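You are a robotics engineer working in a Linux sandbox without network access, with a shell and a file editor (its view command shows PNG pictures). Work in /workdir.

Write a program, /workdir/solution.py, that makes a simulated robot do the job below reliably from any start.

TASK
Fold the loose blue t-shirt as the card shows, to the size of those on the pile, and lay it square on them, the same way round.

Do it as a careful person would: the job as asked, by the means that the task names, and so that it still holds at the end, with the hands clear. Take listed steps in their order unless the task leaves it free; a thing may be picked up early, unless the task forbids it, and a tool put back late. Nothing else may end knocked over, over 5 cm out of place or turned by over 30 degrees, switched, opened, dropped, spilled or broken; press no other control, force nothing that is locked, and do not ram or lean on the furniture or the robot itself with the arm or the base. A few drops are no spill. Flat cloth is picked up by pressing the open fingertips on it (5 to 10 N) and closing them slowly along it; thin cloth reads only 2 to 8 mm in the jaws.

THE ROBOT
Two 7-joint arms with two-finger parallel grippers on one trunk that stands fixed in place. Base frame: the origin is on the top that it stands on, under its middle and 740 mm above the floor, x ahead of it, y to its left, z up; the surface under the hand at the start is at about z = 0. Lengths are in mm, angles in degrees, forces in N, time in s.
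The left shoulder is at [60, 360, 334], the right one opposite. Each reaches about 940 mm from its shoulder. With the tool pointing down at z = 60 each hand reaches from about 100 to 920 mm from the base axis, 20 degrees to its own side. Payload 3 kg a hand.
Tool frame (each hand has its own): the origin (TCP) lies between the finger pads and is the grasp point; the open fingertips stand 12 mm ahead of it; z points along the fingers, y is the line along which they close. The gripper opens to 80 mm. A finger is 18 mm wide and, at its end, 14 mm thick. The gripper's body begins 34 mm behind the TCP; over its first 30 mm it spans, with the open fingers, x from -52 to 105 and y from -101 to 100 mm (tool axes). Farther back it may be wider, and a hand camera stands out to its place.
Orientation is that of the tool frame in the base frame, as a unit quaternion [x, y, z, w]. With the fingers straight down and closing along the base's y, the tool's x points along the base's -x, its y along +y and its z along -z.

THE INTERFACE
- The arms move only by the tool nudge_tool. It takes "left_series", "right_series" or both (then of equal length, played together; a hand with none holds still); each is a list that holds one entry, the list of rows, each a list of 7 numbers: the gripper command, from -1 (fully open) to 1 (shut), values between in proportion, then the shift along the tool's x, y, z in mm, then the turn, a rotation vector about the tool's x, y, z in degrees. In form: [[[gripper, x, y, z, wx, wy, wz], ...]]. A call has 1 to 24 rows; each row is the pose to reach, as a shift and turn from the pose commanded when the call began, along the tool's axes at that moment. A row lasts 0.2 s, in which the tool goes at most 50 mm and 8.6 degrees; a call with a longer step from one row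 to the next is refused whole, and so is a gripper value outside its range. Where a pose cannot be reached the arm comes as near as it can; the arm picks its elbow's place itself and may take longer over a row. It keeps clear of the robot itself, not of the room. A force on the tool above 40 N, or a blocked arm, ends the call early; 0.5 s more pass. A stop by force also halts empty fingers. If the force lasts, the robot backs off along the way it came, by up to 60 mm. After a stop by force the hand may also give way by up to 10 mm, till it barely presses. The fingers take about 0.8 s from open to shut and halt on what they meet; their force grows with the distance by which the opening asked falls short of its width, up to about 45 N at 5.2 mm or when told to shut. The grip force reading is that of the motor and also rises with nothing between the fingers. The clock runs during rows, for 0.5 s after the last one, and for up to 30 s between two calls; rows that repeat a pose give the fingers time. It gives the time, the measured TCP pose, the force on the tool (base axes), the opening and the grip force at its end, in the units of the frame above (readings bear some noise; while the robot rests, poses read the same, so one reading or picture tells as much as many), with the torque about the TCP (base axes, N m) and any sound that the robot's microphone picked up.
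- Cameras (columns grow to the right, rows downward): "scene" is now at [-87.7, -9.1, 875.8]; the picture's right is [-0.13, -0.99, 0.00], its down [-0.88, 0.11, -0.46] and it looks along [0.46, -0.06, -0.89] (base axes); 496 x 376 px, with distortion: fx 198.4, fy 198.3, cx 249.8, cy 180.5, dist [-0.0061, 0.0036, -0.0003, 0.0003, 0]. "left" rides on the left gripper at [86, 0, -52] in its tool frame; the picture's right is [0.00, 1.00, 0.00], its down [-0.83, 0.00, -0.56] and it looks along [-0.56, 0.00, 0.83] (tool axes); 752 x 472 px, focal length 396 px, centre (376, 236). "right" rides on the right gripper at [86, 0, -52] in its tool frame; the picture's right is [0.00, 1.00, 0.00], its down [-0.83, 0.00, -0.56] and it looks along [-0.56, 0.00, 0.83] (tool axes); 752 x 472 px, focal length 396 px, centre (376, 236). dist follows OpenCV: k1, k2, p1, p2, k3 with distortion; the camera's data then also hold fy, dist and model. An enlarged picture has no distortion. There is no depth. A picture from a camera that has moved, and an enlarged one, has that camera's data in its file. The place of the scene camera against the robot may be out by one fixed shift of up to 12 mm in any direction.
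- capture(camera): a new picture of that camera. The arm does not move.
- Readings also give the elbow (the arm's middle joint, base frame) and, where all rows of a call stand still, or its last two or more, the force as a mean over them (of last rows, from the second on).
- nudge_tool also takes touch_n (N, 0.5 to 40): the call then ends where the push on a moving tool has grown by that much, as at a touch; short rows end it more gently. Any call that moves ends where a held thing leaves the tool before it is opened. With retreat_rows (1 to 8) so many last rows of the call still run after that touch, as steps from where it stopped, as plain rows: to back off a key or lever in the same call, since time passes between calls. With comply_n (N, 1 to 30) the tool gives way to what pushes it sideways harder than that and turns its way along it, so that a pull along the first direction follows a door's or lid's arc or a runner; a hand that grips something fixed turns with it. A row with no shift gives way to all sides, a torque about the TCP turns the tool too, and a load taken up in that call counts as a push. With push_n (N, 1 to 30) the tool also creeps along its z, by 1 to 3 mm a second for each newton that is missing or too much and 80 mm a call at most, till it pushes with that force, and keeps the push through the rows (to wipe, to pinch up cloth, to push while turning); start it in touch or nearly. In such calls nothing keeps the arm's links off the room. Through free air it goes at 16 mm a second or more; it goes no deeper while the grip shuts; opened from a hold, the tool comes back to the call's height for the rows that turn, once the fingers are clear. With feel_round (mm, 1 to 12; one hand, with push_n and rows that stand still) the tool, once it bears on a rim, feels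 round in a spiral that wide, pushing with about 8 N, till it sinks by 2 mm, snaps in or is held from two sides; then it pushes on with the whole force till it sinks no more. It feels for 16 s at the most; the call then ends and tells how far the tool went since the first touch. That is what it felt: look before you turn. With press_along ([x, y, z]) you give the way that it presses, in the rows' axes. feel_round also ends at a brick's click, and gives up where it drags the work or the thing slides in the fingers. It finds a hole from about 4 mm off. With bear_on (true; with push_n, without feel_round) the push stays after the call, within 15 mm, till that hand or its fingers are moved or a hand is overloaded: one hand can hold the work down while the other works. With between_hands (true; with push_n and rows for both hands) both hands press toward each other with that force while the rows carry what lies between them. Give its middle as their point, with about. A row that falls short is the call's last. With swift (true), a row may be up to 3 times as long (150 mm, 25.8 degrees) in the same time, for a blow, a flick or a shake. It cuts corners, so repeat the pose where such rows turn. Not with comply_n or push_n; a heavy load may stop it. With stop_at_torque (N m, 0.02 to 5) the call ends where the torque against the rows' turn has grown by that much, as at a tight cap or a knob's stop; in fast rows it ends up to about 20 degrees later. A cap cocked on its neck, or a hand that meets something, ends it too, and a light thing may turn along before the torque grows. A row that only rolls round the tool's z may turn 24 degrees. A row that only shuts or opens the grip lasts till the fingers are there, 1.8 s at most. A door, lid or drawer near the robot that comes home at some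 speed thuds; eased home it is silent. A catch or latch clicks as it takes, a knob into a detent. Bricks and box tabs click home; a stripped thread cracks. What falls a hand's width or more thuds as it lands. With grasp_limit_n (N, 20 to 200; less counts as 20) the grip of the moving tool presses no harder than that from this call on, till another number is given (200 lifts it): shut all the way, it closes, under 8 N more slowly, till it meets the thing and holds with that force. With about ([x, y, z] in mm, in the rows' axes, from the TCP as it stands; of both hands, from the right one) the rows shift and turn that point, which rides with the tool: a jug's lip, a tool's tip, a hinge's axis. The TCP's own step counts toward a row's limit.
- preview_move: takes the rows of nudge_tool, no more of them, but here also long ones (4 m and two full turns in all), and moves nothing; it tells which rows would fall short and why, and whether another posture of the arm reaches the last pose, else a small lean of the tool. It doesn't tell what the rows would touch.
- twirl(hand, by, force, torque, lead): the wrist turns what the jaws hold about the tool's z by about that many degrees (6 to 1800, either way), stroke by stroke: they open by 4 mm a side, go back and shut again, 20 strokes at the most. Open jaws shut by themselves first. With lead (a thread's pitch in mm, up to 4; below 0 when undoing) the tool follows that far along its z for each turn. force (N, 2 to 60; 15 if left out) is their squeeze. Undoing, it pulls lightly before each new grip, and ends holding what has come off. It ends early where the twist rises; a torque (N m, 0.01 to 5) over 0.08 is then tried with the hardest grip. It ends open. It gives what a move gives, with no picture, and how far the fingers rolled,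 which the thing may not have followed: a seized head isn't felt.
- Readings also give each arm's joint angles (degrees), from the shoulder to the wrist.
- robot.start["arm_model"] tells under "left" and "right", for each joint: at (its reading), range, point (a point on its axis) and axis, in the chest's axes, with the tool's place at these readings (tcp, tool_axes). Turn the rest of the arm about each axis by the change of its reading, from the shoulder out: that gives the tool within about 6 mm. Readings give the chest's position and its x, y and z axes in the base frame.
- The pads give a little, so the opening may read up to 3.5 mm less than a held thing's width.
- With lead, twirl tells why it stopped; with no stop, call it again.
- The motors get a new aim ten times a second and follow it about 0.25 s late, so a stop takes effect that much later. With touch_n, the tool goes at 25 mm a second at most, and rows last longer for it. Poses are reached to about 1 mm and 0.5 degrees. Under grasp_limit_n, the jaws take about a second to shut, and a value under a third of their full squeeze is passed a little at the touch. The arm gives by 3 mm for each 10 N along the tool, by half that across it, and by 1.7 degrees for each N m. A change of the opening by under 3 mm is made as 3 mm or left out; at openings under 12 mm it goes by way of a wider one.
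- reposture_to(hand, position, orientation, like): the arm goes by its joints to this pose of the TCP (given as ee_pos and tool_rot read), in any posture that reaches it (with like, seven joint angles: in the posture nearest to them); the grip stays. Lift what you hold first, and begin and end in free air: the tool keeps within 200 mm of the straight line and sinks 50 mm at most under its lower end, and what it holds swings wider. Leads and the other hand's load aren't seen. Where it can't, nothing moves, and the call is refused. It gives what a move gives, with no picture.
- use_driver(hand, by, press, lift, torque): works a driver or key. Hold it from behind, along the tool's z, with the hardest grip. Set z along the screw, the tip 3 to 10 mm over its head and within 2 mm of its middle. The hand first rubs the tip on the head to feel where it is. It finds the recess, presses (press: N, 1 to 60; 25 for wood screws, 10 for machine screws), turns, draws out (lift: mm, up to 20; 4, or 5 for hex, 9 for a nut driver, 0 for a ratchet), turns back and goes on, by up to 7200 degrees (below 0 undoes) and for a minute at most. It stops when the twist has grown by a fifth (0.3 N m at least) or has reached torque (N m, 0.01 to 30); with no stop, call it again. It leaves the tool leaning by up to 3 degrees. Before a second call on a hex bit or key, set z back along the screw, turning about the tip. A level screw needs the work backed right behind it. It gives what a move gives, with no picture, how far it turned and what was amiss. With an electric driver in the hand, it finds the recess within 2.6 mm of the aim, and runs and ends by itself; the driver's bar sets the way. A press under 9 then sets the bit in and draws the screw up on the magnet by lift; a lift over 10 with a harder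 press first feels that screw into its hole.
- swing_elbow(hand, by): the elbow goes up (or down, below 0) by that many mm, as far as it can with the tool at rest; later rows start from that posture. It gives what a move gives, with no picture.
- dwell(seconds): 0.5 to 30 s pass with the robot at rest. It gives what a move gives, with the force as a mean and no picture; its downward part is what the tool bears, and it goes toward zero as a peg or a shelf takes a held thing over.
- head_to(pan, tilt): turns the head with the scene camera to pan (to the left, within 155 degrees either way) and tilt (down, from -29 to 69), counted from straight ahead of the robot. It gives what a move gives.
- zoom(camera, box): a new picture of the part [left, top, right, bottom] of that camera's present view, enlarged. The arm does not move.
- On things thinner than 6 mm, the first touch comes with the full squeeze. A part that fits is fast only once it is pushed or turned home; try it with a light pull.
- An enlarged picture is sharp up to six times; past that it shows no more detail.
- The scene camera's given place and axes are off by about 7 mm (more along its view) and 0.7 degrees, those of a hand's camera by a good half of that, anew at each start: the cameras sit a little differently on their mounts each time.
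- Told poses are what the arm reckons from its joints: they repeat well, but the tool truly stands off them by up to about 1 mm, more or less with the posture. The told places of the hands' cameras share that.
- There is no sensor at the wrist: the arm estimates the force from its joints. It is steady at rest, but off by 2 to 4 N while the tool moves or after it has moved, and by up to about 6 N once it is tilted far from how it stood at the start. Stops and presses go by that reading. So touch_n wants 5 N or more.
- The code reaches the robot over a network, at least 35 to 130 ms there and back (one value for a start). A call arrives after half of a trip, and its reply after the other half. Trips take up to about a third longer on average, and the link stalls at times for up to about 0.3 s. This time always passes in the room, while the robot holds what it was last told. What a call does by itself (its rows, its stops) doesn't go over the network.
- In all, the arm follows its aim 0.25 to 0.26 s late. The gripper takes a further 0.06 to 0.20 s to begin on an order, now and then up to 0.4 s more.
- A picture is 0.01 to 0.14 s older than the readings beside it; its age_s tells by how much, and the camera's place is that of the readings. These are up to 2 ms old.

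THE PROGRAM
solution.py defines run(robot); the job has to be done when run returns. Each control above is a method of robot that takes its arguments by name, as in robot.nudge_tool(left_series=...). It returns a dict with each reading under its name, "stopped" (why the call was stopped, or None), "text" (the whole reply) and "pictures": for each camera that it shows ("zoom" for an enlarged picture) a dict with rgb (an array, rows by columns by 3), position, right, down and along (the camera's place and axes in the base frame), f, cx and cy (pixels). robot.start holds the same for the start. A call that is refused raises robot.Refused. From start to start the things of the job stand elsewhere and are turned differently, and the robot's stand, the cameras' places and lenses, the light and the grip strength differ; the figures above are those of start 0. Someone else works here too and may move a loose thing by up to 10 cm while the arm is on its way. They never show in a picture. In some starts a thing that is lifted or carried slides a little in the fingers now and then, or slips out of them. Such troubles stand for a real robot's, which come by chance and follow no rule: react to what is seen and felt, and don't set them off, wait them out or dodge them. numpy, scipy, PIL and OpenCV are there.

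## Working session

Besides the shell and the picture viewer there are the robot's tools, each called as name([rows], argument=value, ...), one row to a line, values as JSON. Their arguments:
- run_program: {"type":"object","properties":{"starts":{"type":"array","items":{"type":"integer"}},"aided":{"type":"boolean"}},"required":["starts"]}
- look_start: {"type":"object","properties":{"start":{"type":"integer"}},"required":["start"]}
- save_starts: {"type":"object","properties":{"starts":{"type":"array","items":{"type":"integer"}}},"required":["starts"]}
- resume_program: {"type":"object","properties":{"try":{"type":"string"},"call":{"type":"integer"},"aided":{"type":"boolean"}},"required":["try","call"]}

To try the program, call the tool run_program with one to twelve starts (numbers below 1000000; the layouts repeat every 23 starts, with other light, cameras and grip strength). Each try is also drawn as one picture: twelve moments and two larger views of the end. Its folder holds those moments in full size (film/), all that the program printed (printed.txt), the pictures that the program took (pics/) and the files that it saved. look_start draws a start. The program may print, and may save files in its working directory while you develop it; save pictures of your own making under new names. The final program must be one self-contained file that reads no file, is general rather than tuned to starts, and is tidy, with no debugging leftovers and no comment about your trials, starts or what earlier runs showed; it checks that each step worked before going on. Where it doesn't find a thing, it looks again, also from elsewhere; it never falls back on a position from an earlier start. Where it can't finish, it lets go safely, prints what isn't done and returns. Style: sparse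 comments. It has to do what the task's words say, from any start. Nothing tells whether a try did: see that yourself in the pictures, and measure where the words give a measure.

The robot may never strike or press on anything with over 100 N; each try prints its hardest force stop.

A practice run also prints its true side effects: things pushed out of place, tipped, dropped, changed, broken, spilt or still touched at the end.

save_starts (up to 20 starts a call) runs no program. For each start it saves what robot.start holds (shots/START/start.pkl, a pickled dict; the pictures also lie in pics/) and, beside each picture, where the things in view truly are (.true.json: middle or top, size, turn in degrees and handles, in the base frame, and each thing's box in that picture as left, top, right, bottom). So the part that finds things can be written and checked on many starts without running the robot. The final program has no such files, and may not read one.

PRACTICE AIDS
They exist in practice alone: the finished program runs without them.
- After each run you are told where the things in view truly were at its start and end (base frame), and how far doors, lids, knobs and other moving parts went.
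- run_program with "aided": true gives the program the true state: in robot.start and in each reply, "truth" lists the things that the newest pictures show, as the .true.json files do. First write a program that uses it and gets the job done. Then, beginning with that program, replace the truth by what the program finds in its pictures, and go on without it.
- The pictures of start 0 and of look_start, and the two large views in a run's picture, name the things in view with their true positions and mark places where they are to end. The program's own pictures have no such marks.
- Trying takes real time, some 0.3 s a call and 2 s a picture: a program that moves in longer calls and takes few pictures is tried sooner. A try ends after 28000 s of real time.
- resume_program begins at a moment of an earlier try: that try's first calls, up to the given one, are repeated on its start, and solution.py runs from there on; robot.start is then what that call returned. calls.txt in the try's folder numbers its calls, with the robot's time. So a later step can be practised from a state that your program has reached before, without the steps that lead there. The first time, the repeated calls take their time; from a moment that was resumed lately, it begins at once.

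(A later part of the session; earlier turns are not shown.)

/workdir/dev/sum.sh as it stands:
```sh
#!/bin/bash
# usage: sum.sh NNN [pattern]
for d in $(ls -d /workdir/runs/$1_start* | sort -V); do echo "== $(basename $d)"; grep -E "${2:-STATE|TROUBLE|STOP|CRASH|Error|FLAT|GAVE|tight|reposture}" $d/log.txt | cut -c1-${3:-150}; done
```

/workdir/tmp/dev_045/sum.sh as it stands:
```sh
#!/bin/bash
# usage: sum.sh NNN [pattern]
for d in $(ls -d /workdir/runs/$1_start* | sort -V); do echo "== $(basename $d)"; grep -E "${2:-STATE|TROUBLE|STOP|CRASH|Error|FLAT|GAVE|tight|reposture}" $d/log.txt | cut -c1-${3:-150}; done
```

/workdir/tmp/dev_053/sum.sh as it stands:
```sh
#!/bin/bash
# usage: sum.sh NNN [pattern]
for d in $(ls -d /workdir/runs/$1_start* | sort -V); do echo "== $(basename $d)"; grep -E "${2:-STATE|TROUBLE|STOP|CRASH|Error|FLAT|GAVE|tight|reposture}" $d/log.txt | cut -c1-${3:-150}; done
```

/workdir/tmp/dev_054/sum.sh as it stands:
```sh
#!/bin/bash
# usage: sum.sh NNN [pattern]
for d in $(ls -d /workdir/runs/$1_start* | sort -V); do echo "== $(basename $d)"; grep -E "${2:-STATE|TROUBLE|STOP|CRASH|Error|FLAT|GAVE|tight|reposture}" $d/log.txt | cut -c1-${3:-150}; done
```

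```bash
cd /workdir; dev/sum.sh 067 "TROUBLE|STOP|CRASH|ROUND|LANDED|TUG|FETCH|PACK|REFUSED|END|RELIEF|pressed|PAT " 150 | sed -E 's/\[\(\[.*//; s/END \[\[.*\]\] top/END top/'
```

```text
== 067_start116
PACK [212.8, 243.4] 0.91 True
   END top 99.0 neck [19.0, 88.0] 
293.8 LANDED [4.0, -2.2] 3.05 [214.8, 244.0] 10.31 [-106.0, -126.0] [114.0, 118.0] 7.0 0.94
   END top 99.0 neck [19.0, 88.0] 
RELIEF [74.4, 88.0, 95.0, 103.2] [214.9, 243.9]
PAT [95.8, -45.1] 103.25 [-60.0, -36.0] -4.18
   END top 99.0 neck [19.0, 88.0] 
RELIEF [73.3, 87.3, 94.3, 98.5] [214.7, 244.1]
PAT [96.0, -41.2] 98.45 [-60.0, -36.0] -4.1
PAT [44.4, -70.4] 96.75 [-90.0, -36.0] 16.4
   pressed to 15.4 [-1.7, 2.1, 5.9]
PAT [-64.9, 57.6] 96.6 [-60.0, -6.0] 20.17
   pressed to 13.0 [-0.3, 0.6, 5.0]
   END top 96.0 neck [20.0, 89.0] 
RELIEF [73.3, 85.9, 91.9, 99.7] [216.3, 244.9]
== 067_start119
PACK [215.3, 233.1] 0.9 True
   END top 98.0 neck [-38.0, 117.0] 
265.7 LANDED [-12.2, 13.0] -6.61 [221.4, 244.0] 26.23 [-130.0, -112.0] [94.0, 144.0] 23.0 0.92
TUG [82.0, -92.0] [-4.3, -26.1] 7.64
   END top 97.0 neck [-18.0, 107.0] 
291.1 LANDED [-9.2, 9.8] -5.13 [217.4, 246.4] 19.98 [-122.0, -114.0] [96.0, 140.0] 18.0 0.93
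TUG [73.2, -98.2] [-4.4, -19.4] 7.13
   END top 97.0 neck [-3.0, 90.0] 
319.3 LANDED [-8.0, 5.0] 0.0 [220.0, 246.0] 8.0 [-118.0, -118.0] [102.0, 128.0] 11.0 0.93
   END top 97.0 neck [-3.0, 90.0] 
RELIEF [70.2, 83.1, 91.4, 95.9] [219.7, 247.3]
PAT [-42.0, -63.7] 95.9 [-90.0, -12.0] 23.74
   pressed to 12.4 [-0.5, 1.5, 5.5]
   END top 96.0 neck [-3.0, 90.0] 
RELIEF [69.2, 82.3, 88.6, 91.9] [219.9, 246.8]
PAT [-82.1, 47.7] 91.89 [-60.0, 0.0] 32.93
   pressed to 10.0 [-0.4, 0.7, 4.7]
PAT [48.9, 21.9] 91.61 [-60.0, -24.0] 19.15
   pressed to 12.6 [0.8, 0.3, 6.8]
PAT [-66.9, -47.9] 90.62 [-90.0, 0.0] 16.22
   pressed to 12.4 [-0.4, 0.0, 6.7]
   END top 95.0 neck [-3.0, 90.0] 
RELIEF [70.7, 83.3, 88.3, 91.6] [220.1, 246.1]
== 067_start120
PACK [230.0, 238.0] 0.95 True
272.7 ROUND FAILED the last fold did not come out neat
PACK [213.6, 239.4] 0.93 True
   END top 101.0 neck [1.0, 93.0] 
701.4 LANDED [-1.8, 2.2] -3.69 [214.5, 240.5] 9.43 [-112.0, -122.0] [102.0, 128.0] 6.0 0.95
   END top 101.0 neck [1.0, 93.0] 
RELIEF [72.7, 85.1, 92.5, 95.6] [215.1, 238.8]
PAT [73.0, -68.2] 95.64 [-90.0, -36.0] 0.45
   pressed to 13.6 [-1.7, 3.6, 6.6]
   END top 94.0 neck [2.0, 92.0] 
RELIEF [72.7, 84.6, 90.8, 94.2] [213.7, 240.7]
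PAT [-95.7, 0.1] 94.24 [-60.0, -6.0] 20.77
   pressed to 9.2 [-2.3, 0.5, 3.9]
PAT [54.4, -26.3] 93.56 [-60.0, -36.0] 7.04
   pressed to 15.6 [0.0, 0.9, 5.6]
PAT [-80.0, 37.1] 91.88 [-60.0, -6.0] 17.32
   pressed to 10.6 [-1.7, 1.5, 4.0]
   END top 94.0 neck [1.0, 93.0] 
RELIEF [72.9, 84.3, 88.9, 91.4] [214.7, 239.7]
== 067_start122
PACK [224.0, 240.0] 0.89 True
   END top 96.0 neck [-9.0, 100.0] 
252.3 LANDED [1.0, -0.7] -1.19 [218.7, 244.3] 3.47 [-110.0, -124.0] [110.0, 120.0] 3.0 0.93
   END top 96.0 neck [-9.0, 100.0] 
RELIEF [72.7, 87.7, 93.0, 104.0] [220.0, 244.0]
PAT [-98.0, -56.0] 104.0 [-90.0, -6.0] 17.29
   pressed to 5.3 [-1.4, 2.4, 10.3]
   END top 96.0 neck [-9.0, 100.0] 
RELIEF [72.1, 87.1, 91.8, 94.1] [220.0, 244.0]
PAT [-8.0, -58.0] 94.08 [-90.0, -30.0] 20.54
   pressed to 9.8 [-1.4, 1.7, 5.2]
PAT [-52.0, -12.0] 93.06 [-90.0, -18.0] 15.32
   pressed to 13.0 [-1.5, 1.9, 7.8]
PAT [34.0, -6.0] 92.79 [-90.0, -36.0] 8.96
   pressed to 12.6 [-1.6, 1.1, 7.4]
   END top 96.0 neck [-10.0, 100.0] 
RELIEF [72.1, 85.1, 89.7, 92.7] [221.0, 246.3]
== 067_start123
PACK [214.8, 239.1] 0.9 True
   END top 98.0 neck [16.0, 78.0] 
262.1 LANDED [8.2, -13.9] 5.19 [223.4, 242.1] 23.46 [-98.0, -140.0] [128.0, 112.0] 21.0 0.91
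TUG [125.8, 78.4] [-7.2, 15.4] 9.53
   END top 96.0 neck [15.0, 86.0] 
284.7 LANDED [10.4, -11.1] 3.58 [223.2, 239.3] 17.8 [-98.0, -132.0] [126.0, 112.0] 19.0 0.92
TUG [114.9, 84.9] [-4.1, 11.7] 12.27
   END top 100.0 neck [14.0, 95.0] 
311.6 LANDED [13.0, -5.0] 0.0 [222.0, 238.0] 13.0 [-98.0, -124.0] [124.0, 114.0] 17.0 0.92
   END top 100.0 neck [14.0, 95.0] 
RELIEF [66.7, 82.6, 89.8, 96.8] [222.0, 240.0]
PAT [-27.0, -64.0] 96.78 [-90.0, -30.0] 16.43
   pressed to 12.9 [0.5, 1.7, 5.1]
   END top 95.0 neck [13.0, 94.0] 
RELIEF [71.1, 85.4, 89.6, 93.0] [224.0, 238.0]
PAT [24.0, -39.0] 93.03 [-60.0, -36.0] 14.63
   pressed to 12.9 [-0.5, -0.3, 6.2]
PAT [-28.0, -17.0] 92.4 [-60.0, -24.0] 17.19
   pressed to 13.4 [0.8, 0.9, 5.7]
PAT [46.0, -5.0] 90.81 [-60.0, -36.0] 19.38
   pressed to 12.7 [-0.3, 1.3, 7.3]
   END top 94.0 neck [14.0, 95.0] 
RELIEF [72.3, 85.4, 89.2, 91.1] [220.0, 238.0]
== 067_start125
PACK [212.0, 244.0] 0.95 True
   END top 98.0 neck [21.0, 80.0] 
259.8 LANDED [3.0, -5.0] 0.0 [214.0, 246.0] 5.0 [-104.0, -128.0] [110.0, 118.0] 6.0 0.94
   END top 98.0 neck [21.0, 80.0] 
RELIEF [69.1, 83.0, 90.4, 94.6] [214.0, 246.0]
PAT [55.0, -37.0] 94.64 [-30.0, -36.0] 16.94
   pressed to 14.5 [-1.7, -0.1, 5.6]
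   END top 96.0 neck [21.0, 80.0] 
RELIEF [72.0, 85.4, 91.1, 93.9] [214.0, 246.0]
PAT [39.0, -21.0] 93.94 [-30.0, -30.0] 16.82
   pressed to 13.3 [-1.0, -0.4, 4.7]
PAT [-91.0, -21.0] 93.3 [-60.0, 0.0] 15.55
   pressed to 10.8 [0.0, -1.2, 4.5]
PAT [-69.0, 35.0] 93.26 [-30.0, 0.0] 18.37
   pressed to 9.9 [-0.6, 0.6, 4.9]
   END top 96.0 neck [18.0, 80.0] 
RELIEF [69.5, 82.2, 86.6, 90.8] [216.0, 246.0]
== 067_start126
PACK [227.0, 236.1] 0.93 True
208.2 ROUND FAILED the last fold did not come out neat
237.1 TROUBLE a move fell short
PACK [219.6, 241.7] 0.93 True
   END top 100.0 neck [25.0, 98.0] 
562.1 LANDED [3.0, 0.3] -0.82 [224.2, 246.7] 4.65 [-110.0, -124.0] [114.0, 124.0] 7.0 0.94
   END top 100.0 neck [25.0, 98.0] 
RELIEF [72.7, 83.0, 92.7, 99.5] [222.0, 246.0]
PAT [63.0, -53.0] 99.49 [-90.0, -36.0] -4.46
   END top 100.0 neck [25.0, 98.0] 
RELIEF [71.7, 82.7, 92.5, 99.1] [222.0, 246.0]
PAT [65.0, -55.0] 99.05 [-90.0, -36.0] -5.47
PAT [29.0, -73.0] 94.77 [-90.0, -36.0] 6.39
   pressed to 14.8 [0.4, -0.4, 8.7]
PAT [87.0, -21.0] 94.7 [-60.0, -36.0] -5.81
   END top 100.0 neck [25.0, 98.0] 
RELIEF [71.7, 79.8, 89.1, 96.6] [226.1, 244.6]
== 067_start128
PACK [210.0, 242.0] 0.93 True
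   END top 102.0 neck [12.0, 86.0] 
254.6 LANDED [13.0, -4.0] 0.0 [222.0, 240.0] 13.0 [-98.0, -124.0] [124.0, 116.0] 17.0 0.93
TUG [-80.9, -114.5] [-3.8, -4.6] 9.45
   END top 103.0 neck [4.0, 77.0] 
275.4 LANDED [5.4, -7.8] 0.69 [219.9, 242.0] 9.06 [-104.0, -128.0] [116.0, 114.0] 9.0 0.93
   END top 103.0 neck [4.0, 77.0] 
RELIEF [72.4, 85.5, 95.0, 101.7] [220.0, 240.0]
PAT [84.0, 10.0] 101.74 [-90.0, -36.0] -6.76
   END top 103.0 neck [4.0, 77.0] 
RELIEF [72.0, 84.0, 93.9, 100.4] [219.9, 241.8]
PAT [83.5, 11.3] 100.43 [-90.0, -36.0] -6.6
PAT [70.1, -102.5] 98.77 [-90.0, -36.0] 8.5
   pressed to 11.1 [2.0, -0.3, 5.1]
PAT [14.7, -57.8] 95.51 [-90.0, -30.0] 15.08
   pressed to 10.0 [1.8, -1.5, 4.6]
   END top 101.0 neck [4.0, 78.0] 
RELIEF [72.4, 83.7, 91.1, 97.9] [218.0, 242.0]
== 067_start129
PACK [209.6, 239.1] 0.93 True
   END top 105.0 neck [-15.0, 99.0] 
261.9 LANDED [-1.8, 7.7] -2.56 [215.4, 244.3] 12.27 [-110.0, -118.0] [104.0, 134.0] 12.0 0.94
TUG [89.6, -102.4] [-2.5, -11.6] 1.98
   END top 98.0 neck [-1.0, 89.0] 
285.5 LANDED [2.0, 6.0] -0.0 [212.0, 248.0] 6.0 [-104.0, -118.0] [108.0, 130.0] 8.0 0.94
   END top 98.0 neck [-1.0, 89.0] 
RELIEF [70.1, 87.7, 93.3, 98.4] [212.0, 248.0]
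PAT [76.0, -10.0] 98.39 [-60.0, -36.0] 8.78
   pressed to 10.1 [-1.0, -1.2, 6.5]
   END top 97.0 neck [-0.0, 90.0] 
RELIEF [70.8, 86.8, 92.1, 96.4] [214.5, 244.9]
PAT [-27.7, -41.6] 96.38 [-60.0, -18.0] 17.11
   pressed to 12.4 [1.1, -0.8, 6.7]
PAT [-91.3, 61.5] 93.73 [-60.0, 0.0] 25.08
   pressed to 6.2 [-0.7, -0.6, 8.0]
PAT [34.4, -52.6] 93.49 [-60.0, -36.0] 19.85
   pressed to 11.3 [0.2, 1.7, 6.4]
   END top 95.0 neck [-1.0, 90.0] 
RELIEF [69.1, 84.0, 88.7, 91.9] [212.0, 246.0]
== 067_start131
PACK [205.6, 240.2] 0.95 True
   END top 98.0 neck [6.0, 84.0] 
257.0 LANDED [4.3, -11.7] 1.43 [210.3, 236.5] 14.24 [-102.0, -130.0] [112.0, 108.0] 14.0 0.95
TUG [-72.5, 99.3] [-3.9, 11.7] 7.19
   END top 97.0 neck [0.0, 91.0] 
286.3 LANDED [3.0, -8.8] 0.76 [215.2, 232.4] 10.18 [-104.0, -126.0] [112.0, 108.0] 14.0 0.94
   END top 97.0 neck [0.0, 91.0] 
RELIEF [69.1, 81.9, 88.8, 92.5] [212.9, 234.4]
PAT [36.8, -19.4] 92.49 [-90.0, -36.0] 12.85
   pressed to 11.1 [0.1, -1.4, 8.9]
   END top 97.0 neck [0.0, 91.0] 
RELIEF [69.7, 82.6, 88.2, 91.6] [214.7, 232.5]
PAT [-57.9, -5.9] 91.58 [-90.0, -18.0] 22.78
   pressed to 11.0 [0.3, -1.2, 8.3]
PAT [-90.1, 62.9] 91.52 [-60.0, -6.0] 22.99
   pressed to 4.8 [0.3, -0.3, 6.8]
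PAT [-72.9, -43.5] 91.2 [-90.0, -12.0] 18.62
   pressed to 10.0 [1.5, 0.0, 7.5]
   END top 95.0 neck [-1.0, 91.0] 
RELIEF [66.3, 80.7, 86.0, 88.3] [217.3, 234.4]
== 067_start132
PACK [206.4, 240.8] 0.94 True
   END top 96.0 neck [-16.0, 102.0] 
251.6 LANDED [-0.3, 2.0] -4.48 [215.8, 238.6] 10.21 [-112.0, -122.0] [102.0, 124.0] 5.0 0.94
   END top 96.0 neck [-16.0, 102.0] 
RELIEF [74.1, 86.5, 91.2, 94.4] [215.7, 238.7]
PAT [-54.6, -48.3] 94.37 [-90.0, -12.0] 20.29
   pressed to 14.0 [0.6, 2.1, 5.8]
   END top 96.0 neck [-16.0, 102.0] 
RELIEF [74.0, 86.0, 90.2, 93.0] [215.5, 238.9]
PAT [-92.4, 53.2] 93.03 [-60.0, 0.0] 30.11
   pressed to 9.2 [-0.9, 0.7, 5.7]
PAT [68.6, -87.1] 91.91 [-90.0, -36.0] 6.77
   pressed to 12.0 [2.1, 1.1, 5.6]
PAT [70.0, 27.4] 91.83 [-60.0, -30.0] 17.08
   pressed to 13.4 [1.4, 0.2, 6.0]
   END top 92.0 neck [-14.0, 103.0] 
RELIEF [73.8, 85.0, 88.5, 91.5] [214.8, 239.0]
== 067_start136
PACK [210.4, 237.5] 0.94 True
   END top 97.0 neck [-3.0, 90.0] 
255.2 LANDED [4.0, -6.0] -0.0 [212.0, 240.0] 6.0 [-102.0, -126.0] [110.0, 114.0] 8.0 0.96
   END top 97.0 neck [-3.0, 90.0] 
RELIEF [72.6, 85.1, 90.0, 95.4] [212.0, 240.0]
PAT [68.0, -92.0] 95.4 [-90.0, -36.0] -9.58
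   END top 97.0 neck [-3.0, 90.0] 
RELIEF [73.3, 85.4, 90.5, 94.4] [212.0, 240.0]
PAT [66.0, -98.0] 94.37 [-90.0, -36.0] -9.87
PAT [-42.0, 8.0] 93.57 [-60.0, -18.0] 21.5
   pressed to 12.3 [0.4, 0.5, 6.7]
PAT [-56.0, -34.0] 93.09 [-90.0, -18.0] 17.05
   pressed to 14.5 [0.6, 0.6, 7.0]
   END top 97.0 neck [-1.0, 91.0] 
RELIEF [72.4, 85.5, 89.8, 95.9] [212.0, 240.0]
```

View /workdir/runs/067_start123/film.png

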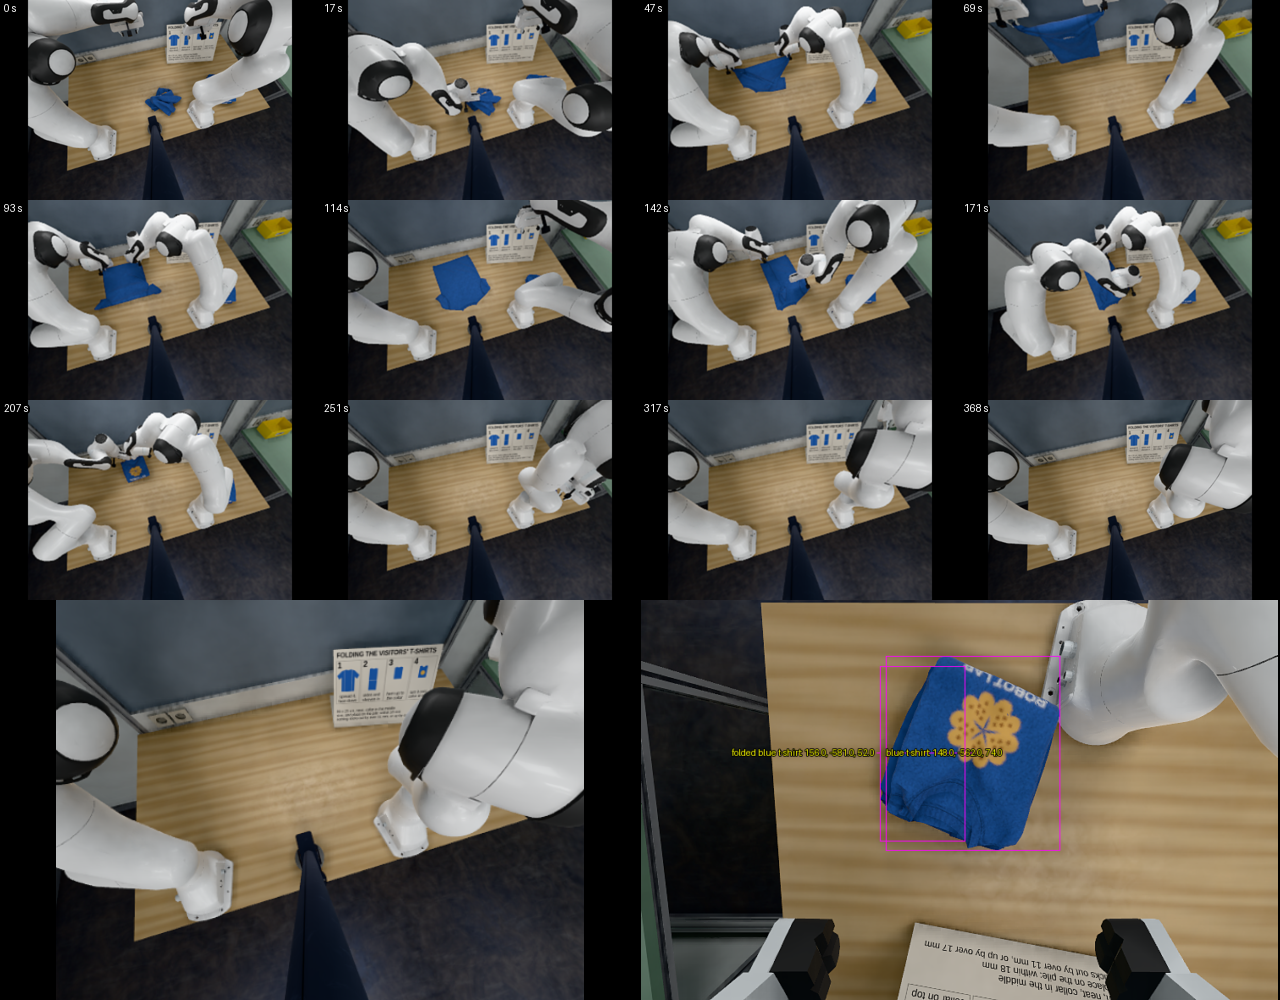

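```bash
cd /workdir; tail -3 runs/067_start123/trace.txt | cut -c1-220; grep END runs/067_start123/log.txt | tail -1; Z=1 python dev/ends.py 3 last runs/067_start*
```

```text
365.4 repost right [267.8, -584.2, 480.2] q[-51, -33, 12, 127, -12, 105, -43] None
366.7 w1891 n3 {} r [207.9, -584.3, 479.9] e[-1.0, -0.0, -0.0, -0.0, 0.0, 0.0] q[-51, -41, 7, 133, -16, 106, -48] w80.0 g0.0 F[1.1, 1.0, 0.7]
367.4 repost right [208.4, -584.2, 479.5] q[-51, -40, 7, 133, -16, 106, -48] None
   END [[-76, 110], [120, 91], [98, -125], [-78, -119]] top 94.0 neck [14.0, 95.0] [([156.0, -581.0, 52.0], -22.0)]
```

View /workdir/tmp/m.png

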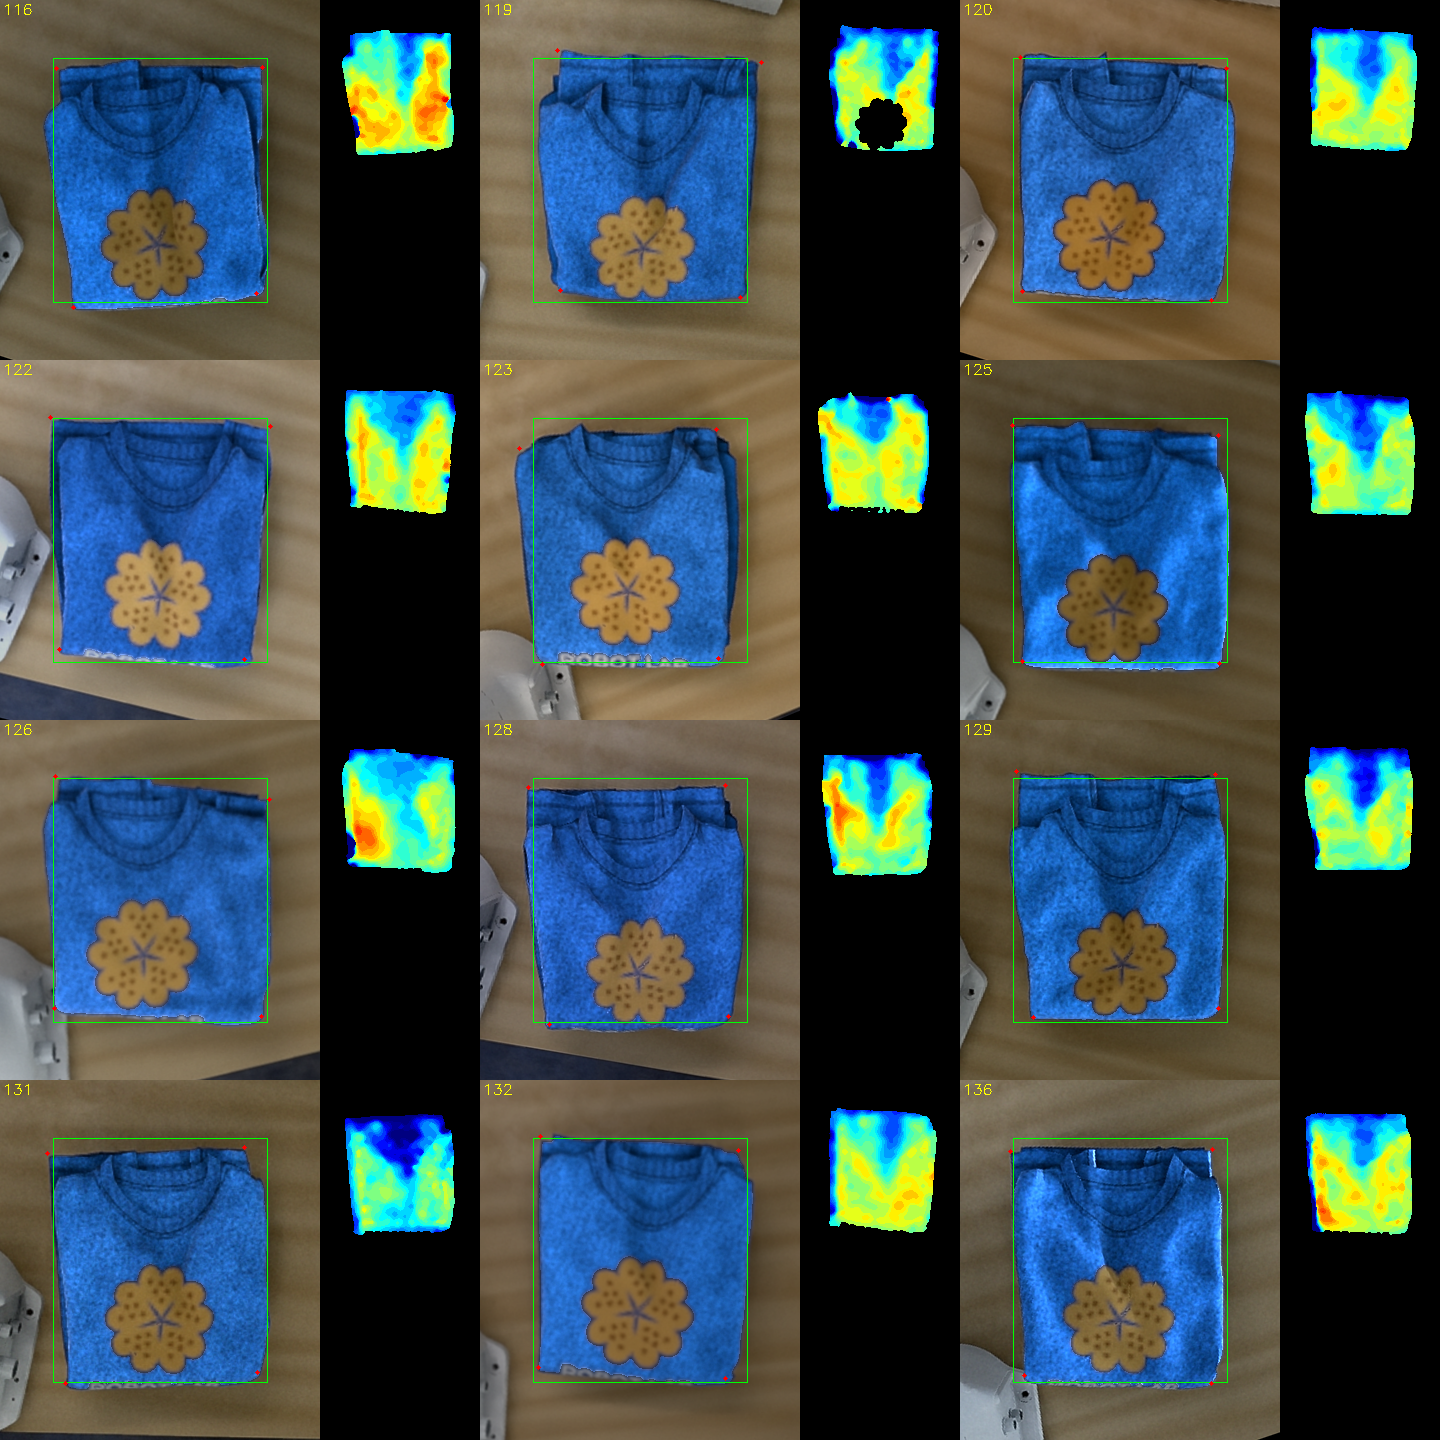

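```bash
cd /workdir && ls dev | head -100 && wc -l dev/core.py dev/fit.py dev/room.py dev/see.py dev/tow.py dev/job.py dev/spread.py dev/fold.py dev/stack.py dev/top.py && cat dev/mk.sh dev/final.py dev/head.txt
```

```text
big.py
core.py
dbg.py
devlib.py
e1.py
e10.py
e11.py
e12.py
e13.py
e14.py
e15.py
e16.py
e17.py
e18.py
e19.py
e2.py
e20.py
e21.py
e22.py
e23.py
e24.py
e25.py
e26.py
e27.py
e28.py
e29.py
e3.py
e30.py
e31.py
e32.py
e33.py
e34.py
e35.py
e36.py
e4.py
e5.py
e6.py
e7.py
e8.py
e9.py
ed.py
ends.py
f1.py
f2.py
final.py
fit.py
fold.py
head.txt
ik.py
job.py
job_old.py
land.py
lib0.py
lib1.py
main.py
mk.sh
mock.py
mont.py
off.py
r1.py
room.py
rows.py
scan.py
see.py
spread.py
spread_old.py
stack.py
sum.sh
top.py
tow.py
tr.sh
  220 dev/core.py
  121 dev/fit.py
   56 dev/room.py
  122 dev/see.py
   49 dev/tow.py
  198 dev/job.py
  154 dev/spread.py
  135 dev/fold.py
  148 dev/stack.py
   39 dev/top.py
 1242 total
#!/bin/bash
cd /workdir; cat dev/core.py dev/fit.py dev/room.py dev/see.py dev/tow.py dev/dbg.py dev/job.py dev/spread.py dev/fold.py dev/stack.py dev/top.py dev/devlib.py "$@" > solution.py; python -m py_compile solution.py && echo ok
import re, sys
text = open("dev/head.txt").read()
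for f in "core fit room see tow job spread fold stack top".split(): text += open(f"dev/{f}.py").read()
text = "".join(l for l in text.splitlines(True) if not l.rstrip().endswith("# DEV"))
text = re.sub(r"\n\n\n(?=    )", "\n\n", text).rstrip() + "\n\n\ndef run(robot):\n    Job(robot).work()\n"
open(sys.argv[1] if len(sys.argv) > 1 else "solution.py", "w").write(text)
compile(text, "solution.py", "exec"); print(len(text.splitlines()), "lines; longest", max(map(len, text.splitlines())))
"""Folds the loose t-shirt as the card shows and lays it square on the pile. Lengths are in mm, angles in degrees."""
```

```bash
cd /workdir && cat dev/core.py dev/room.py
```

```text
import itertools

import numpy as np
import cv2
from scipy import ndimage as ndi
from scipy.optimize import least_squares
from scipy.spatial.transform import Rotation as Rot

HANDS = ("left", "right")
SIDE = {"left": 1, "right": -1}
FOOT = {"left": np.array([60.0, 360.0]), "right": np.array([60.0, -360.0])}
OPEN, SHUT = -1.0, 1.0
SWING = 6


def unit(v):
    return np.asarray(v, float) / max(np.linalg.norm(v), 1e-9)


def perp(u):
    return np.array([-u[1], u[0]])


def heading(v):
    return float(np.degrees(np.arctan2(v[1], v[0])))


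def along(deg):
    return np.array([np.cos(np.radians(deg)), np.sin(np.radians(deg))])


def wrap(a, period=360.0):
    return (a + period / 2) % period - period / 2


def at(p, z):
    return np.array([p[0], p[1], z], float)


def dist(a, b):
    return float(np.linalg.norm(np.asarray(a, float) - b))


def jaws(mm):
    return 1 - mm / 40.0


def ori(yaw=0.0, lean=0.0, roll=0.0):
    """Fingers down, closing across the heading yaw; their tips lean toward it and roll to its left."""
    return Rot.from_euler("ZYX", np.stack(np.broadcast_arrays(yaw, 180 - np.asarray(lean), -np.asarray(roll)), -1), degrees=True)


class Trouble(Exception):
    """A step did not work; the job looks again and goes on from what it sees."""


class Arms:
    """Moves the hands. An aim is (x, y, z, yaw, lean, roll, grip); a waypoint is (place, turn, grip), where None keeps a value."""

    def __init__(self, robot):
        self.robot, self.now = robot, robot.start
        self.aim = {h: np.r_[self.measured(h), np.clip(jaws(self.width(h)), -1, 1)] for h in HANDS}
        for h in HANDS:  # DEV
            if self.width(h) < 25 and self.now[h + "_gripper_force"] > 2: self.aim[h][6] = SHUT  # DEV

    def measured(self, h):
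        yaw, pitch, roll = (Rot.from_quat(self.now[h + "_tool_rot"]) * ori().inv()).as_euler("ZYX", degrees=True)
        joints = self.now[h + "_joint angles"]
        wound = SIDE[h] * (joints[6] - joints[0])
        return np.r_[self.now[h + "_ee_pos"], wound + wrap(yaw - wound), -pitch, roll]

    def pos(self, h):
        return self.aim[h][:3].copy()

    def turn(self, h):
        return self.aim[h][3:5].copy()

    def width(self, h):
        return self.now[h + "_grip_width"]

    def holds(self, h):
        return self.aim[h][6] == SHUT and 0.9 < self.width(h) < 40

    def series(self, h, rows):
        back = ori(*self.aim[h][3:6]).inv()
        turns = (back * ori(*rows[:, 3:6].T)).as_rotvec(degrees=True)
        return [np.c_[rows[:, 6], back.apply(rows[:, :3] - self.pos(h)), turns].tolist()]

    def play(self, rows, **options):
        """Runs each hand's rows of aims; True if all were reached."""
        for first in range(0, max(map(len, rows.values())), 24):
            part = {h: r[first:first + 24] for h, r in rows.items()}
            self.now = self.robot.nudge_tool(**{h + "_series": self.series(h, r) for h, r in part.items()}, **options)
            stop = self.now["stopped"]
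            short = "out of reach" in self.now["text"]
            reached = not stop
            self.aim.update({h: r[-1].copy() for h, r in part.items()})
            trace(self, part, options)  # DEV
            for h, aim in self.aim.items():
                pose = self.measured(h)
                if dist(pose[:3], aim[:3]) > 12 or dist(wrap(pose[3:] - aim[3:6]), 0) > 6 or "now the measured one" in (stop or ""):
                    aim[:6], reached = pose, False
                elif (stop or short) and h in part:
                    reached = reached and dist(pose[:3], aim[:3]) < 5
                    aim[:3] = pose[:3]
            if not reached:
                return False
        return True

    def rows(self, ways, step=48.0):
        """Rows that take the hands through their waypoints together."""
        ways = {h: [way] if isinstance(way, tuple) else way for h, way in ways.items()}
        rows = {h: [self.aim[h]] for h in ways}
        for i in range(max(map(len, ways.values()))):
            goals = {h: rows[h][-1].copy() for h in ways}
            for h, way in ways.items():
                for part, value in zip((slice(0, 3), slice(3, 5), 6), way[min(i, len(way) - 1)]):
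                    if value is not None:
                        goals[h][part] = value
                goals[h][5] = 0
            legs = [goals[h] - rows[h][-1] for h in ways]
            n = int(np.ceil(max(max(dist(d[:3], 0) / step, (dist(d[3:5], 0) + abs(d[5])) / 8.3, 1) for d in legs)))
            for h in ways:
                leg = np.linspace(rows[h][-1], goals[h], n + 1)[1:]
                leg[:, 6] = goals[h][6]
                rows[h] += list(leg)
        return {h: np.array(r[1:]) for h, r in rows.items()}

    def move(self, ways, step=48.0, rest=0, smooth=False, **options):
        """A smooth move is averaged over one swing of the hanging shirt, which leaves that still."""
        rows = {h: np.vstack([r] + [r[-1]] * rest) for h, r in self.rows(ways, step).items()}
        if smooth:
            for h, r in rows.items():
                padded = np.vstack([self.aim[h]] * (SWING - 1) + [r] + [r[-1]] * (SWING - 1))
                rows[h] = np.array([np.r_[padded[i:i + SWING, :6].mean(0), r[-1, 6]] for i in range(len(r) + SWING - 1)])
        return self.play(rows, **options)

    def go(self, ways, **options):
        if not self.move(ways, **options):
            raise Trouble("a move fell short")

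    def posture(self, h, p, turn):
        """Joint angles from which the elbow stays upright as the arm swings in to its work."""
        inward = -SIDE[h] * heading(np.asarray(p[:2]) - FOOT[h])
        twist = np.clip(0.5 * (inward - 30), -20, 10)
        return [inward - twist, -15, twist, 130, 0, 65, inward + SIDE[h] * turn[0]]

    def upright(self, hands):
        """Turns each elbow back, a little to its own side, while the hand stays."""
        for h in hands:
            joints = np.array(self.now[h + "_joint angles"])
            twist = joints[2] - 8
            if abs(twist) > 14:
                self.reposture(h, self.pos(h), self.turn(h), joints + [twist * np.cos(np.radians(joints[1])), 0, -twist, 0, 0, 0, 0])

    def reposture(self, h, p, turn, like):
        """Takes a hand to a pose by its joints, in the posture nearest to like; True if it got there."""
        for _ in range(2):
            try:
                self.now = self.robot.reposture_to(hand=h, position=[float(v) for v in p], orientation=ori(*turn).as_quat().tolist(),
                                                   like=[float(v) for v in like])
            except self.robot.Refused:
                log("  REFUSED reposture", h, p, np.array(turn), traceback.format_exc()[-60:])  # DEV
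                return False
            open("trace.txt", "a").write(f"{self.now['t']} repost {h} {self.now[h + '_ee_pos']} q{[round(v) for v in self.now[h + '_joint angles']]} {self.now['stopped']}\n")  # DEV
            if self.now["stopped"]: log(self.now["t"], "STOP repost", self.now["stopped"][:90])  # DEV
            self.aim[h][:6] = self.measured(h)
            if dist(self.pos(h), p) < 5:
                self.aim[h][:6] = np.r_[p, turn, 0]
                return True
        return False


# Top views are maps of the table: far side up, the robot's left on the left.
MAP_X, MAP_Y, CELL, MAP_SHAPE = 800.0, 700.0, 2.0, (470, 820)


def map_xy(rows, cols):
    return np.stack([MAP_X - np.asarray(rows) * CELL, MAP_Y - np.asarray(cols) * CELL], -1)


def map_px(p):
    p = np.asarray(p, float)
    return np.stack([MAP_Y - p[..., 1], MAP_X - p[..., 0]], -1) / CELL


MAP = map_xy(*np.indices(MAP_SHAPE))


def points(mask):
    return map_xy(*np.nonzero(mask))


def project(pic, p):
    d = np.asarray(p, float) - pic["position"]
    depth = np.maximum(d @ pic["along"], 1e-3)
    return np.stack([pic["f"] * (d @ pic["right"]) / depth + pic["cx"] - 0.5,
                     pic.get("fy", pic["f"]) * (d @ pic["down"]) / depth + pic["cy"] - 0.5], -1)


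def top_view(pic, z=3.0, image=None):
    uv = project(pic, np.dstack([MAP, np.full(MAP_SHAPE, z)])).astype(np.float32)
    return cv2.remap(np.asarray(pic["rgb"]) if image is None else image, uv, None, cv2.INTER_LINEAR)


def warmth(rgb, dark=12):
    f = cv2.GaussianBlur(rgb.astype(np.float32), (0, 0), 0.7)
    return (f[..., 0] - f[..., 2]) / (f[..., 0] + f[..., 2] + dark)


def largest(mask):
    labels, n = ndi.label(mask)
    return labels == 1 + np.argmax(ndi.sum(mask, labels, range(1, n + 1))) if n else mask


def hull(mask):
    filled = np.zeros(mask.shape, np.uint8)
    if mask.any():
        cv2.fillConvexPoly(filled, cv2.convexHull(cv2.findNonZero(mask.astype(np.uint8))), 1)
    return filled > 0


# Balls (x, y, z, radius in tool axes) that cover a hand, its camera and its wrist.
BALLS = np.array([(0, 72, -62, 32), (0, -72, -62, 32), (0, 26, -70, 38), (0, -26, -70, 38), (80, 0, -60, 28),
                  (-30, 0, -56, 24), (0, 0, -135, 50), (0, 0, -205, 58), (0, 0, -275, 58)], float)
RADII = np.r_[BALLS[:, 3], 64]
LEANS = range(-36, 37, 6)


def skeleton(h, p, q):
    """The balls' middles for one or many turns of the hand; the last is the middle of the wrist."""
    m = q.as_matrix().reshape(-1, 3, 3)
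    balls = np.asarray(p, float) + BALLS[:, :3] @ m.transpose(0, 2, 1)
    z = m[:, :, 2]
    joint = p - 210 * z
    back = at(FOOT[h], 650) - joint
    back -= z * (back * z).sum(1, keepdims=True)
    wrist = joint + 88 * back / np.linalg.norm(back, axis=1, keepdims=True)
    return np.concatenate([balls, wrist[:, None]], 1)


class Room:
    """The wall behind the table, with sockets on its left, the near left corner of the tent card, and the pile."""

    def __init__(self, wall, card):
        self.wall, self.card, self.pile = wall, card, None
        self.right = max(-240.0, card.origin[1] + 130, card.table([0, 200])[1] + 130)
        self.middle = max(-15.0, self.right + 165)
        self.free = (MAP[..., 0] < wall + 10) & (MAP[..., 0] > 20) & (MAP[..., 1] > -380) & (self.card_gap(MAP, 0) > 0)

    def card_gap(self, p, z):
        side, depth = np.moveaxis(self.card.own(p), -1, 0)
        front = 0.33 * z - 0.94 * np.minimum(depth, 220 - depth)
        return np.maximum(np.hypot(np.maximum(side, 0), np.maximum(front, 0)) + np.minimum(np.maximum(side, front), 0), z - 270)

    def margin(self, h, p, q):
        """The least of a hand's clearance and of what is left of the arm's reach."""
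        s = skeleton(h, p, q)
        x, y, z = np.moveaxis(s, -1, 0)
        gaps = [self.wall + np.where(z - RADII > 110, 15, -16 * (y > 230)) - x,
                self.card_gap(s, z),
                np.hypot(x - np.clip(x, 0, np.where(z - RADII < 130, 40, 0)), y) - 38, z + 12]
        gaps += [np.maximum(np.hypot(x - fx, y - fy) - np.where(z - RADII < 60, 105, 85), z - 420) for fx, fy in FOOT.values()]
        if self.pile:
            gaps.append(np.maximum((np.abs(self.pile.own(s)) - SIZE / 2).max(-1), z + 12 - self.pile.height))
        reach = np.linalg.norm(s[:, -1] - at(FOOT[h], 334), axis=1)
        return np.minimum.reduce([(np.minimum.reduce(gaps) - RADII).min(1), 0.4 * (reach - 215), 700 - reach])

    def turn(self, h, spots, yaws, leans=LEANS):
        """The plainest turn (yaw, lean) that suits all spots, and its margin; yaws maps each to a cost."""
        out = heading(np.asarray(spots[0])[:2] - FOOT[h])
        yaw, tilt, cost = np.array([(yaw, tilt, cost) for yaw, cost in yaws.items() for tilt in leans], float).T
        wound = SIDE[h] * (yaw - out)
        margin = np.min([self.margin(h, p, ori(yaw, tilt)) for p in spots] + [2 * (105 - wound), 2 * (wound + 170)], 0)
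        best = np.argmin(cost + abs(tilt) + 0.08 * abs(wound) + 4 * np.maximum(16 - margin, 0) + 30 * np.maximum(-margin, 0))
        return (yaw[best], tilt[best]), float(margin[best])
```

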